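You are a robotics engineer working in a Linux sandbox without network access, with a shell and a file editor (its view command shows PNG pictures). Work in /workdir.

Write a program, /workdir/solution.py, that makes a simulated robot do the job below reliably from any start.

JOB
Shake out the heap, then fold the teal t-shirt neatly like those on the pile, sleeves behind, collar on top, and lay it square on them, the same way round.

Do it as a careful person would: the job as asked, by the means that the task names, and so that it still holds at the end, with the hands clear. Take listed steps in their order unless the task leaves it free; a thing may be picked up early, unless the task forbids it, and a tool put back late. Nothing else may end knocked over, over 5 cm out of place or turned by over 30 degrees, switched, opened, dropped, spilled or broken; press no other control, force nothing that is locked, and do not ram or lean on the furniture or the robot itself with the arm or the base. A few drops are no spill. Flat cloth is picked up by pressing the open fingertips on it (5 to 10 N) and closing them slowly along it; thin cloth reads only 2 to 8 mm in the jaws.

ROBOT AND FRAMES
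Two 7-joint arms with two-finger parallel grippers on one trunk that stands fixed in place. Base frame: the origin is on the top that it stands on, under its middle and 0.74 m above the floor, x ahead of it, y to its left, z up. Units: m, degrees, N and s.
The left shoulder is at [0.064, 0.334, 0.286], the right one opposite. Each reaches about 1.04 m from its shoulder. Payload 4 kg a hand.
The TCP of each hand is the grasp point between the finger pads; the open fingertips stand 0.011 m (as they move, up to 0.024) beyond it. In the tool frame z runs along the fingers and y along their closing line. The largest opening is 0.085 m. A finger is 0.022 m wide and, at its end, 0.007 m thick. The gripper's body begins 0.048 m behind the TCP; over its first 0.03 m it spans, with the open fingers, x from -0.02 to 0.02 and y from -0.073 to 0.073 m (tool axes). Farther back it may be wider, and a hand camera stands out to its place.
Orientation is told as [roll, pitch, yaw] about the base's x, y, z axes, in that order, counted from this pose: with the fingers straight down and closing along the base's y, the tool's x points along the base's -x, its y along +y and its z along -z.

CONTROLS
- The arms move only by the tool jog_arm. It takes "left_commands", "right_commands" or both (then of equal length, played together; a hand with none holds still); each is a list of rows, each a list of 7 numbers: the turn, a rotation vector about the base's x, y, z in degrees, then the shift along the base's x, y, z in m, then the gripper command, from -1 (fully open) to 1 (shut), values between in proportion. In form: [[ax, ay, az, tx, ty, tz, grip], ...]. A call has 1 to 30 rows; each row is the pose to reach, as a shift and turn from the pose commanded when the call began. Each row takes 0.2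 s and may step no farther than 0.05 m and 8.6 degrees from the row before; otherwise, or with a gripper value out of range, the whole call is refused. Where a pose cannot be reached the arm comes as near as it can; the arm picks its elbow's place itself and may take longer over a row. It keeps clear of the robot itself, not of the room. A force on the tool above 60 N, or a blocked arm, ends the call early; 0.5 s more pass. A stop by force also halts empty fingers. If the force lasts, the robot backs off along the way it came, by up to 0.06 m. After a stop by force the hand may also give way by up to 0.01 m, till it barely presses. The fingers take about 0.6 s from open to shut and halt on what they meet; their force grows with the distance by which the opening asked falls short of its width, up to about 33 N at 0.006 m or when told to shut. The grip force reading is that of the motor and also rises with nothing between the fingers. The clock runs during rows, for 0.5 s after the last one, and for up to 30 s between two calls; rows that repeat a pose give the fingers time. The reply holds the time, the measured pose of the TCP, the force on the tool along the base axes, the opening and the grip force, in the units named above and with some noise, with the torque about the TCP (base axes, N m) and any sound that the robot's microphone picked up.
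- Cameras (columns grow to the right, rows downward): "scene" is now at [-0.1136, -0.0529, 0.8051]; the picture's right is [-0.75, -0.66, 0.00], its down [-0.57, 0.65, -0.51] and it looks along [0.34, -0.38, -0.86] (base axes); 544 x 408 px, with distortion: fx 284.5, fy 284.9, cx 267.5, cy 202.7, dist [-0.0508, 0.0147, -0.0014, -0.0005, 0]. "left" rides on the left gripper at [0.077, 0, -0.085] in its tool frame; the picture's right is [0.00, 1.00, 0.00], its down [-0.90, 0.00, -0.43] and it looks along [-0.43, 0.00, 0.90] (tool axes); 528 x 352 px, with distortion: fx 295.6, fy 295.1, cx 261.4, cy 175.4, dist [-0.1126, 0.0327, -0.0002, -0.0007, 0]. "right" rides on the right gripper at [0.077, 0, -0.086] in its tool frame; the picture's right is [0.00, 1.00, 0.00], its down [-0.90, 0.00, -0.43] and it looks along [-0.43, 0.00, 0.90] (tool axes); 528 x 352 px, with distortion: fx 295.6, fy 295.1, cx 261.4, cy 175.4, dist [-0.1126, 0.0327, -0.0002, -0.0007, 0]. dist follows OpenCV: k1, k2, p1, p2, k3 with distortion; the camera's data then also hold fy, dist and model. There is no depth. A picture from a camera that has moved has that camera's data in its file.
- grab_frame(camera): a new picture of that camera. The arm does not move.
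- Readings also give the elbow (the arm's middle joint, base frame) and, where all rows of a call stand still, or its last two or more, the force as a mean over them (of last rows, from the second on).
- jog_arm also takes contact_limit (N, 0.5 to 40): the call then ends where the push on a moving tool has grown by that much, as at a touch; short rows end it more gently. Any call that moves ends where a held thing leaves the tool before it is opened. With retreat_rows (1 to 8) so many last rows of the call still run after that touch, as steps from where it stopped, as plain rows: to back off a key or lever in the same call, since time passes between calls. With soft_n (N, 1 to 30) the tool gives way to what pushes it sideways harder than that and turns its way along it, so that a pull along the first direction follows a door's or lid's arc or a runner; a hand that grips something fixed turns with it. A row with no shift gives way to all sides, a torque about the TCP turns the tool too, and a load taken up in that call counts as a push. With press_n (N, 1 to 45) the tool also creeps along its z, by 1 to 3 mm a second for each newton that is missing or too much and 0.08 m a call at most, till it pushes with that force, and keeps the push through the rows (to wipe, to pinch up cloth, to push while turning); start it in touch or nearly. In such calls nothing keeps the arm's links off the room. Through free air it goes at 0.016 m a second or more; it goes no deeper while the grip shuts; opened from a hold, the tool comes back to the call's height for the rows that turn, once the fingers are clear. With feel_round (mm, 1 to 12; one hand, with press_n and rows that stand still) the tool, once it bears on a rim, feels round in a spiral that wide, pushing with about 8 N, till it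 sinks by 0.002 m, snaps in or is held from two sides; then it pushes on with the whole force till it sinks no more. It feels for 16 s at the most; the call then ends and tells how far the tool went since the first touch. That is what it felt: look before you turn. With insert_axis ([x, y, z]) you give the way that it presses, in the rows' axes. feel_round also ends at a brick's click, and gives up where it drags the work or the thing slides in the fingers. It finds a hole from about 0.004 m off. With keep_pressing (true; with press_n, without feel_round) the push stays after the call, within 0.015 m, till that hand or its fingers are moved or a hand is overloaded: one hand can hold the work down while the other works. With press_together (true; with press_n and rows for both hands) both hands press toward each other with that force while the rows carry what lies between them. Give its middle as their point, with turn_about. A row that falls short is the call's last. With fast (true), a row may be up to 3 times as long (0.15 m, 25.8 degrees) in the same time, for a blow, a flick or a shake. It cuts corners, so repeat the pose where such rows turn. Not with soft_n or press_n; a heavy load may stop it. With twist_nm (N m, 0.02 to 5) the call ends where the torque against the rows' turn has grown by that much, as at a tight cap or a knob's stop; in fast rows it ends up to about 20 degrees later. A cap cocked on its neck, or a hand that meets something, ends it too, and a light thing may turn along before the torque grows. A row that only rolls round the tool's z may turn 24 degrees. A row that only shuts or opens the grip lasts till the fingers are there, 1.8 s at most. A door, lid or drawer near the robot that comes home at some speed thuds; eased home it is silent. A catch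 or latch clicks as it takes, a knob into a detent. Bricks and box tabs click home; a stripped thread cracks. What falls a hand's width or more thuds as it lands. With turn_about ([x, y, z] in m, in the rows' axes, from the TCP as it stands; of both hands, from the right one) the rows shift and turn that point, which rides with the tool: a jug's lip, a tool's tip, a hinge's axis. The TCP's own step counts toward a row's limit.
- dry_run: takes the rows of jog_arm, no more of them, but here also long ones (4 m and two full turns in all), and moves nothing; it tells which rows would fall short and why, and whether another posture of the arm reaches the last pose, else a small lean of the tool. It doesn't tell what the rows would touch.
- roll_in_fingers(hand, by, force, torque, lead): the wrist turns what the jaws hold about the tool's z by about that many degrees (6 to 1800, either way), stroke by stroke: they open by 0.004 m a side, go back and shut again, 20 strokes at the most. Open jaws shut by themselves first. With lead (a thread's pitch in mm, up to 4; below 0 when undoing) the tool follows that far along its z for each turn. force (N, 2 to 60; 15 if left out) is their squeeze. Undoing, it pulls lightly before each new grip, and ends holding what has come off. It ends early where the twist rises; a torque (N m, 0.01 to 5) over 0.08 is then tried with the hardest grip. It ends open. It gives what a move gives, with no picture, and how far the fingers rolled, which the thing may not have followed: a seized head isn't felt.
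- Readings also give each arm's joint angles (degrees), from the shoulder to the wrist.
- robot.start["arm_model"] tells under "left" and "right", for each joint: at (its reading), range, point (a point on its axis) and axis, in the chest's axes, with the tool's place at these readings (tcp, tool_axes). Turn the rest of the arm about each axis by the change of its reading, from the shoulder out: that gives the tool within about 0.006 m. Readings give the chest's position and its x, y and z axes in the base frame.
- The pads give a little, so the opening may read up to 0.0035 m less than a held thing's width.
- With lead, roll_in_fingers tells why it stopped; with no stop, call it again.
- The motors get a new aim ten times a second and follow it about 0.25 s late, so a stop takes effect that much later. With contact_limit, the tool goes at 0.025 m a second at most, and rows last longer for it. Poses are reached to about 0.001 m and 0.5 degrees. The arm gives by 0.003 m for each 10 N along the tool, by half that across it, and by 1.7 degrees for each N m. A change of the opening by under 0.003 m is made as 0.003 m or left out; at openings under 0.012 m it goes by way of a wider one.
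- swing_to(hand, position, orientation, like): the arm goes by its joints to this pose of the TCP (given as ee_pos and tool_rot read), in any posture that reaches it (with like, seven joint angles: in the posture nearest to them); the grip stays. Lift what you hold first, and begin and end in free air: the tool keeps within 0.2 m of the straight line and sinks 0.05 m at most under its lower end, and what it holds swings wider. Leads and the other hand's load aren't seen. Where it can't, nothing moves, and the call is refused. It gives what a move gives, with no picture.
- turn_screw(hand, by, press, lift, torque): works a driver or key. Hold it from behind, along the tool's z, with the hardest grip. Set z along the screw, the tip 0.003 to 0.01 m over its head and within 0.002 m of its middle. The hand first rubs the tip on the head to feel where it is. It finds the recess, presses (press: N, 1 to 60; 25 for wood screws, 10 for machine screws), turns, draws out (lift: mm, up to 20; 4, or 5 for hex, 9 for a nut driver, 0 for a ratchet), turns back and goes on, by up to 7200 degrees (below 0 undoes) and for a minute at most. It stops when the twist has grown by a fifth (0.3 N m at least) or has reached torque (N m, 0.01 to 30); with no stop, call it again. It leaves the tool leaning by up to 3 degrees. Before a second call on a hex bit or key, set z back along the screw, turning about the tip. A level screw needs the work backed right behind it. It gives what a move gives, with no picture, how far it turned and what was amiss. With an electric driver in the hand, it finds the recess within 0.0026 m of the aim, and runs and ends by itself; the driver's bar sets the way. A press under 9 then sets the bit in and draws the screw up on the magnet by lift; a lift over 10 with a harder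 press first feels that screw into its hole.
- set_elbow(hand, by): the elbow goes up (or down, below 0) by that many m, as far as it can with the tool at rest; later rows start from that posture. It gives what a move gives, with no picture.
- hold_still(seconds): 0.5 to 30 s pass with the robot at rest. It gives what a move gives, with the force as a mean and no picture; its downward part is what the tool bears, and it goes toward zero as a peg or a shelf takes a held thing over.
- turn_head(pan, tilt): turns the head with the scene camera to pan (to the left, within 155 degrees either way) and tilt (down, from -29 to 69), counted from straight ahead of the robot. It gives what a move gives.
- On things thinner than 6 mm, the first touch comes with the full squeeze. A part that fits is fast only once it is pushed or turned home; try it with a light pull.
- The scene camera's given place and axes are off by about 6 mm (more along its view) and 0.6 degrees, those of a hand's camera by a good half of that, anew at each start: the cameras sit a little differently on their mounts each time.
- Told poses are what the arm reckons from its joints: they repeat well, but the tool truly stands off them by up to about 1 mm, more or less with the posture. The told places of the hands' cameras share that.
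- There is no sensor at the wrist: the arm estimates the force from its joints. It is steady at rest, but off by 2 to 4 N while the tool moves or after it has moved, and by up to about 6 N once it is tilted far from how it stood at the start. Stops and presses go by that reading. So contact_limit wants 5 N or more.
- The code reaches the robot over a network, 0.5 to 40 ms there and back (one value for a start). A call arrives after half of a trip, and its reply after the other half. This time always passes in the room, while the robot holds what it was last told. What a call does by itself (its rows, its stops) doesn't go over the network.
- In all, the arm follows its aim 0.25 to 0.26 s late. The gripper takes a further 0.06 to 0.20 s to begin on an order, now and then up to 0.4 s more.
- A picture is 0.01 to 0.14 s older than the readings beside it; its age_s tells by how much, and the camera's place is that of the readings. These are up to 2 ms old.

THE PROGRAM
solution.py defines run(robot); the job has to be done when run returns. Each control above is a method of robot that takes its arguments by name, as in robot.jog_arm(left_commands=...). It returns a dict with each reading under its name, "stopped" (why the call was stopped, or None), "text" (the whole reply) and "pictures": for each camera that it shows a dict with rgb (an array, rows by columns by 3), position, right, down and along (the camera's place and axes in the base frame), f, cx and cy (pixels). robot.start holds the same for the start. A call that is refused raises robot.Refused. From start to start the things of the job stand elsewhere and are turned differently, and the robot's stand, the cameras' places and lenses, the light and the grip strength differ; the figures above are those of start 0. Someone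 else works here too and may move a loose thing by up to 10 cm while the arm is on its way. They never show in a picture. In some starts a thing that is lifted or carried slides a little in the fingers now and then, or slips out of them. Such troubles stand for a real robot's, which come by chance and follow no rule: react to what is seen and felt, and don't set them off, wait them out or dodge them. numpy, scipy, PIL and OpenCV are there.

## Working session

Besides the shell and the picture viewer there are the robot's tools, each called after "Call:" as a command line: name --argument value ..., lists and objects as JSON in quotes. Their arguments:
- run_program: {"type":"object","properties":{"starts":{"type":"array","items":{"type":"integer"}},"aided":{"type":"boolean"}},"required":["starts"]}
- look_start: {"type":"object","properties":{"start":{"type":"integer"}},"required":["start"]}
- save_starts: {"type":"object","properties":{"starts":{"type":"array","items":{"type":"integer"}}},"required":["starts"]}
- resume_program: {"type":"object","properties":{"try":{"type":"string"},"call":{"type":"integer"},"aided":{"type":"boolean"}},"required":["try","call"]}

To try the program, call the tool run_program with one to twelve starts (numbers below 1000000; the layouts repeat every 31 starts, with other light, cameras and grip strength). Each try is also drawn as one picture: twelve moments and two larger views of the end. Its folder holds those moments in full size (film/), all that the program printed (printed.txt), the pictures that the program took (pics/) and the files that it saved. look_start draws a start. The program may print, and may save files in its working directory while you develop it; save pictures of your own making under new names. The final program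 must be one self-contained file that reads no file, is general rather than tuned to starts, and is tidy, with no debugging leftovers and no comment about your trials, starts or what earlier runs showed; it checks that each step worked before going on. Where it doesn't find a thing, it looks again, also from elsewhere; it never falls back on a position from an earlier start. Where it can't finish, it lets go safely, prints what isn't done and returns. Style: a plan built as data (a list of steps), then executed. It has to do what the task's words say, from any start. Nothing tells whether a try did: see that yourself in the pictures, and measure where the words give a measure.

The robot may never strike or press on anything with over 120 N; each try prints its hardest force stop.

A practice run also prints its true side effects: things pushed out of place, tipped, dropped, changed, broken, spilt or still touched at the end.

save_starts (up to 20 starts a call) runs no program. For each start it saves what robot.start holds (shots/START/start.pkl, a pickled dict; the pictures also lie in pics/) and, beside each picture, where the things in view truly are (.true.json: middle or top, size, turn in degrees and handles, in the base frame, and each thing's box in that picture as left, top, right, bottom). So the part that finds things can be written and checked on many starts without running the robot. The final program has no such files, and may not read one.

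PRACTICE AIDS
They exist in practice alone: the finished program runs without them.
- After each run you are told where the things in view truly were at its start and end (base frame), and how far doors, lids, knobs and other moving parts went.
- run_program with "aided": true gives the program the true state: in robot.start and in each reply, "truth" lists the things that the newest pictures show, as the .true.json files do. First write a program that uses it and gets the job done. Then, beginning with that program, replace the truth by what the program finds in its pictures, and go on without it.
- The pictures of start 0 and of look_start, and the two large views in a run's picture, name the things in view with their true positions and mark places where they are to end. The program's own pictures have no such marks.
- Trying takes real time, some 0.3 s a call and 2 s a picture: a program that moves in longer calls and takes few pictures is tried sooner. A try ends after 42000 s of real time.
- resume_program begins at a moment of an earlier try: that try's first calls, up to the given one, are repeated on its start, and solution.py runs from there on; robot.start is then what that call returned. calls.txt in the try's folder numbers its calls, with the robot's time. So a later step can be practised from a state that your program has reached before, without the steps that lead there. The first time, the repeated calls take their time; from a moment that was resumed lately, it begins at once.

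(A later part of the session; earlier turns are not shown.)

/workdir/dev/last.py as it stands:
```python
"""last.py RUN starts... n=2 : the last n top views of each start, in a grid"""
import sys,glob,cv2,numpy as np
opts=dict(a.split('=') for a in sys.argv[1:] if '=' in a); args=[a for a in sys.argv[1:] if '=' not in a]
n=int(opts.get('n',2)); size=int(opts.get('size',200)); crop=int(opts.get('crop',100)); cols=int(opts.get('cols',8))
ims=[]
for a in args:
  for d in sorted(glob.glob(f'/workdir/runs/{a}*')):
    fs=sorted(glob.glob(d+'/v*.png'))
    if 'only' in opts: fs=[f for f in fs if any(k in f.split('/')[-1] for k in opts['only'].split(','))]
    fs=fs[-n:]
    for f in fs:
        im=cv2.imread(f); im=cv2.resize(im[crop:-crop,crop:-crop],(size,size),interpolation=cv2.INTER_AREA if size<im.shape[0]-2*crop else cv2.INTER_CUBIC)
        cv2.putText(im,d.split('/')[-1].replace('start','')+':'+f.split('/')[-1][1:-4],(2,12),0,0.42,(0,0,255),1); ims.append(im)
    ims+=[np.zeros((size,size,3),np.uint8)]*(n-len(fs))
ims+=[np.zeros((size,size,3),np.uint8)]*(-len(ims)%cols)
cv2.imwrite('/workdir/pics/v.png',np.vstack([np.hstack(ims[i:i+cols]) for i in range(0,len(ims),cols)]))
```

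View /workdir/pics/v.png

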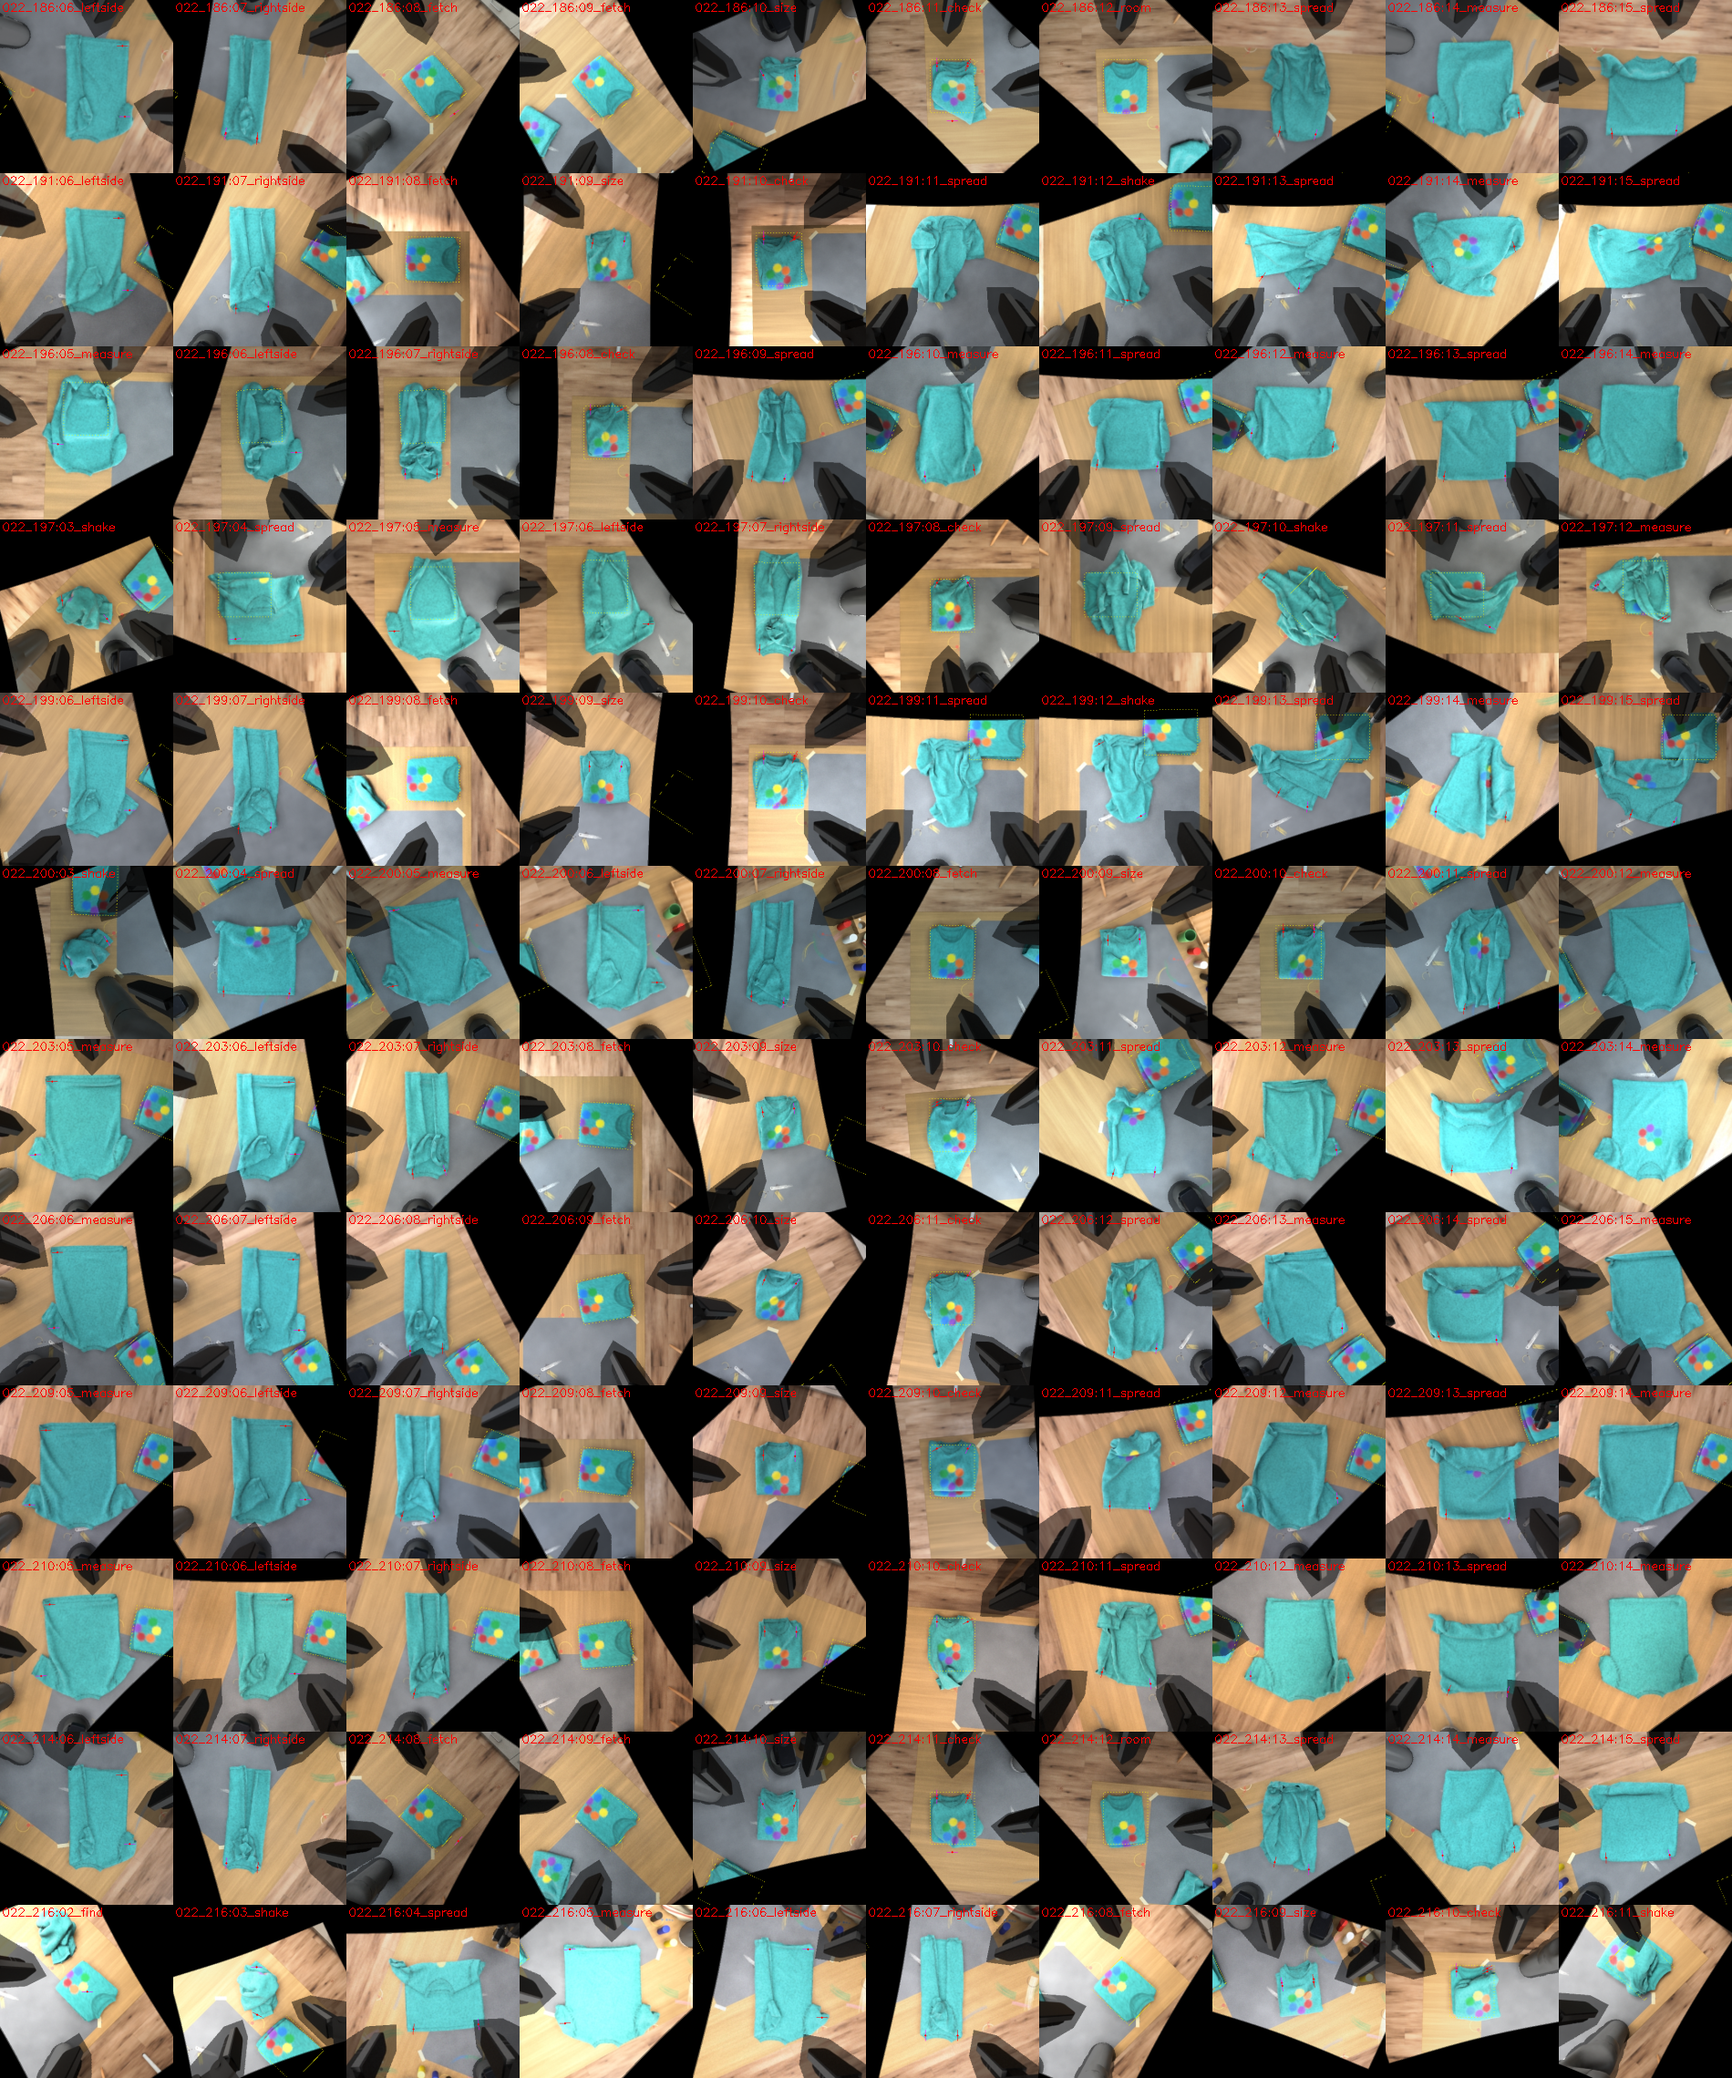

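```bash
cd /workdir; ls -d runs/017* | tr '\n' ' '; sed -n '/^def carry_tracks(folded/,/^def /p' runs/017_start62/solution.py | head -36; python3 dev/last.py 017 n=2 size=280 crop=80 cols=6
```

```text
runs/017_start62 runs/017_start63 runs/017_start67 runs/017_start70 runs/017_start75 runs/017_start76 runs/017_start78 runs/017_start79 runs/017_start82 runs/017_start83 runs/017_start88 runs/017_start89 def carry_tracks(folded, apart, pile):
    """Lift the folded shirt by its fold and draw it over the pile, collar end first."""
    length, along = folded.length, heading(folded.angle)
    grip = folded.at(Tune.carry_inset - length / 2)
    base, top = ground(pile, grip, 0.01), length + pile.top + 0.06
    raised = np.array([*(grip + 0.7 * length * along), top, folded.angle, apart])
    holds = [np.array([*(grip + 0.15 * length * along), base + 0.45 * length, folded.angle, apart]), raised]
    holds += blend(raised, [*pile.at(pile.length / 2 + 0.025), top, pile.angle, apart])
    end = Tune.carry_inset - pile.length / 2
    for s, z in ((pile.length / 2, length - 0.01), (0.0, 0.62 * length), (end + 0.03, 0.075),
                 (end, Tune.carry_z)):
        holds.append([*pile.at(s), pile.top + z, holds[-1][3], apart])
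    tracks = []
    for hand, side in zip(HANDS[:2 if apart else 1], (0.5, -0.5)):
        keys = pinch_keys(pile, grip + side * apart * heading(folded.angle + 90), folded.angle + 90,
                          Tune.carry_gap, thickness=0.012)
        keys += [replace(key, step=0.03) for key in hold_keys(holds)[hand]]
        for key, share in zip(keys[-3:], (0.4, 0.8, 1)):
            key.lean = -share * Tune.carry_lean * heading(pile.angle)
        tracks.append(keys + release_keys(keys[-1], 0.025, -0.03 * heading(pile.angle)))
    return tracks


# ---------------------------------------------------------------- where to lay the shirt

def mirrored(points):
```

View /workdir/pics/v.png

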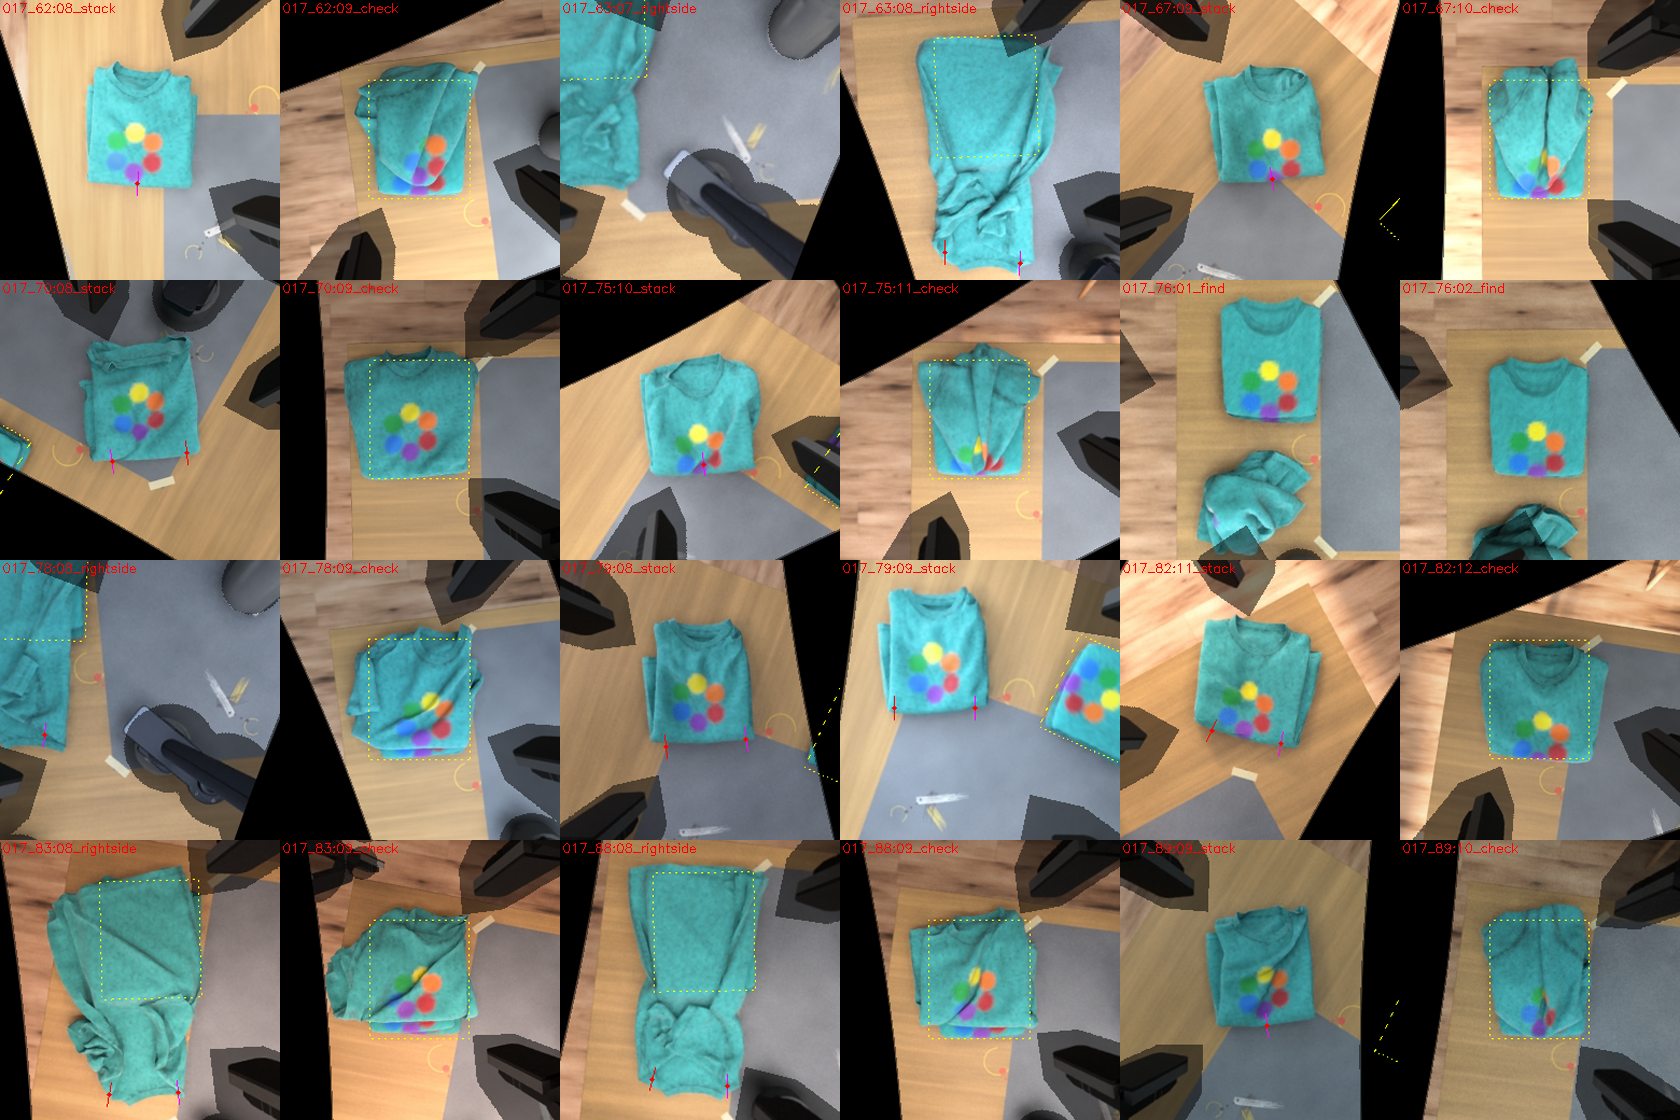

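```bash
cd /workdir
grep -n "carry_" runs/017_start62/solution.py | head -3; for s in 70 82 79; do grep -A12 "STEP stack" runs/017_start$s/log.txt | cut -c1-220; done; grep -n -B2 -A8 "def check" runs/017_start62/solution.py | grep -n look; python3 dev/last.py 017_start70 017_start82 n=3 size=420 crop=80 cols=3
```

```text
758:    carry_inset, carry_gap, carry_lean, carry_apart, carry_z = 0.005, 0.06, 40, 0.0, 0.042
908:def carry_tracks(folded, apart, pile):
911:    grip = folded.at(Tune.carry_inset - length / 2)
 247.6  2342 STEP stack
 258.2  2360    fingers l w0.0221 g0 z0.270 F[0.2, -0.2, 0.0] r w0.0853 g0 z0.336 F[0.0, -1.0, 0.1]
 258.2  2360    truth own [[0.208, -0.054, 0.004], [0.163, 0.036, 0.009], [0.17, -0.005, 0.001], [0.181, -0.003, 0.02]] neck [0.164, -0.014, 0.035] top 0.054 open 0.31 corners [[0.167, -0.109, 0.027], [0.353, -0.004, 0.0
 258.2  2360    look v08_stack.png right eye [0.248, 0.035, 0.441]
 258.2  2360    folded [0.213, 0.023] -144.349 0.225 0.212
 258.2  2360    route 14.7 r at [0.341, 0.028] yaw -54 lean 24/35 l at [0.26, 0.142] yaw -54 lean 0/41
 261.7  2364    swing_to right 0.036 [30.8, 28.1, -12.4, 100.8, -15.9, 50.9, -86.3]
 265.0  2366    fingers l w0.0221 g0 z0.170 F[0.1, 1.4, -0.4] r w0.0853 g0 z0.170 F[-0.7, -1.4, -0.4]
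 265.0  2367    shift right 0.006
 266.5  2368    fingers l w0.0853 g0 z0.170 F[0.6, 0.4, 0.1] r w0.0853 g0 z0.170 F[-0.8, -1.4, -0.3]
 266.5  2369    shift left 0.004
 270.8  2466    fingers l w0.0044 g40 z0.034 F[0.1, -0.8, 6.9] r w0.0020 g40 z0.034 F[1.2, -1.7, 5.0]
 283.1  2684    elbow off left 0.134 twist 44 [1.5, 31.0, -50.6, 112.7, 2.6, 11.1, -41.1]
 251.5  2144 STEP stack
 260.2  2152    fingers l w0.0851 g0 z0.336 F[-5.2, -0.1, 0.7] r w0.0220 g0 z0.269 F[3.4, 1.5, -0.2]
 260.2  2152    truth own [[0.458, 0.358, 0.004], [0.535, 0.288, 0.005], [0.458, 0.249, 0.011], [0.465, 0.3, 0.009]] neck [0.5, 0.374, 0.002] top 0.041 open 0.32 corners [[0.447, 0.133, 0.017], [0.573, 0.267, 0.012], [0.
 260.2  2153    look v11_stack.png left eye [0.422, 0.246, 0.443]
 260.2  2153    folded [0.433, 0.279] 51.454 0.221 0.218
 260.2  2153    route 23.2 l at [0.316, 0.237] yaw 126 lean 0/36 r at [0.418, 0.156] yaw 141 lean 30/40
 277.9  2168    swing_to right 0.033 [39.6, 48.5, -10.7, 61.2, -10.7, 72.7, 97.8]
 278.7  2168    fingers l w0.0851 g0 z0.171 F[-3.4, -0.1, 1.6] r w0.0220 g0 z0.170 F[0.3, 1.2, -2.0]
 278.7  2169    shift left 0.018
 280.1  2170    fingers l w0.0851 g0 z0.171 F[-3.4, -0.1, 1.6] r w0.0851 g0 z0.170 F[1.0, 2.7, -1.3]
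 280.1  2171    shift right 0.008
 284.4  2269    fingers l w0.0040 g28 z0.035 F[-2.2, 0.7, 6.5] r w0.0059 g28 z0.034 F[2.2, 1.4, 6.3]
 301.6  2676    elbow off left 0.165 twist 28 [1.8, 45.5, -56.1, 82.8, 16.8, 52.7, -45.5]
 245.7  2090 STEP stack
 253.7  2109    fingers l w0.0853 g0 z0.336 F[-0.2, -0.7, -2.9] r w0.0219 g0 z0.270 F[-0.5, 0.7, -0.6]
 253.7  2110    truth own [[0.525, 0.189, 0.004], [0.558, 0.101, 0.005], [0.499, 0.132, 0.009], [0.548, 0.102, 0.014]] neck [0.599, 0.157, 0.01] top 0.037 open 0.3 corners [[0.431, -0.01, 0.015], [0.626, 0.11, 0.024], [0
 253.7  2110    look v08_stack.png left eye [0.468, 0.108, 0.442]
 253.7  2110    folded [0.495, 0.118] 25.494 0.221 0.194
 253.7  2110    route 15.6 l at [0.363, 0.138] yaw 115 lean 12/50 r at [0.427, 0.003] yaw 115 lean 12/38
 269.4  2123    fingers l w0.0853 g0 z0.170 F[-0.1, -2.8, -2.6] r w0.0219 g0 z0.170 F[0.3, -0.2, 0.6]
 269.4  2124    shift left 0.009
 270.8  2125    fingers l w0.0853 g0 z0.170 F[-0.1, -2.8, -2.6] r w0.0848 g0 z0.170 F[0.1, -0.4, 0.3]
 270.8  2125    shift right 0.008
 275.0  2216    fingers l w0.0000 g23 z0.031 F[-1.1, 0.4, 6.4] r w0.0019 g32 z0.033 F[0.4, -0.8, 6.5]
 275.0  2216 TROUBLE the left hand caught no cloth -> None l w0.0000 g23 z0.031 F[-1.1, 0.4, 6.4] r w0.0019 g32 z0.033 F[0.4, -0.8, 6.5]
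 278.3  2287 STEP stack
 288.5  2296    fingers l w0.0348 g0 z0.270 F[0.8, 0.7, -0.8] r w0.0853 g0 z0.453 F[0.0, 1.3, 0.0]
 288.5  2297    truth own [[0.519, 0.187, 0.004], [0.552, 0.098, 0.007], [0.492, 0.128, 0.009], [0.54, 0.097, 0.016]] neck [0.59, 0.153, 0.006] top 0.036 open 0.3 corners [[0.424, -0.008, 0.004], [0.618, 0.105, 0.016], [
 288.5  2297    look v09_stack.png right eye [0.374, -0.043, 0.561]
 288.5  2297    folded [0.492, 0.117] 19.994 0.232 0.202
 288.5  2297    route 14.7 l at [0.357, 0.148] yaw 110 lean 12/50 r at [0.408, 0.007] yaw 110 lean 12/38
 299.4  2306    fingers l w0.0853 g0 z0.170 F[-0.5, -0.5, -0.2] r w0.0853 g0 z0.170 F[1.0, 0.8, 1.3]
 299.4  2307    shift left 0.013
 300.2  2308    fingers l w0.0853 g0 z0.170 F[-0.5, -0.5, -0.2] r w0.0853 g0 z0.170 F[0.9, 0.6, 1.3]
 300.2  2308    shift right 0.008
 304.7  2415    fingers l w0.0051 g32 z0.033 F[-2.2, 0.8, 7.0] r w0.0000 g25 z0.033 F[0.8, 1.1, 5.6]
 304.7  2415 TROUBLE the right hand caught no cloth -> None l w0.0051 g32 z0.033 F[-2.2, 0.8, 7.0] r w0.0000 g25 z0.033 F[0.8, 1.1, 5.6]
 307.9  2490 END
4:1389-        self.look(ring(self.pile.origin, 0.17), self.pile.angle, self.pile.top + 0.02)
```

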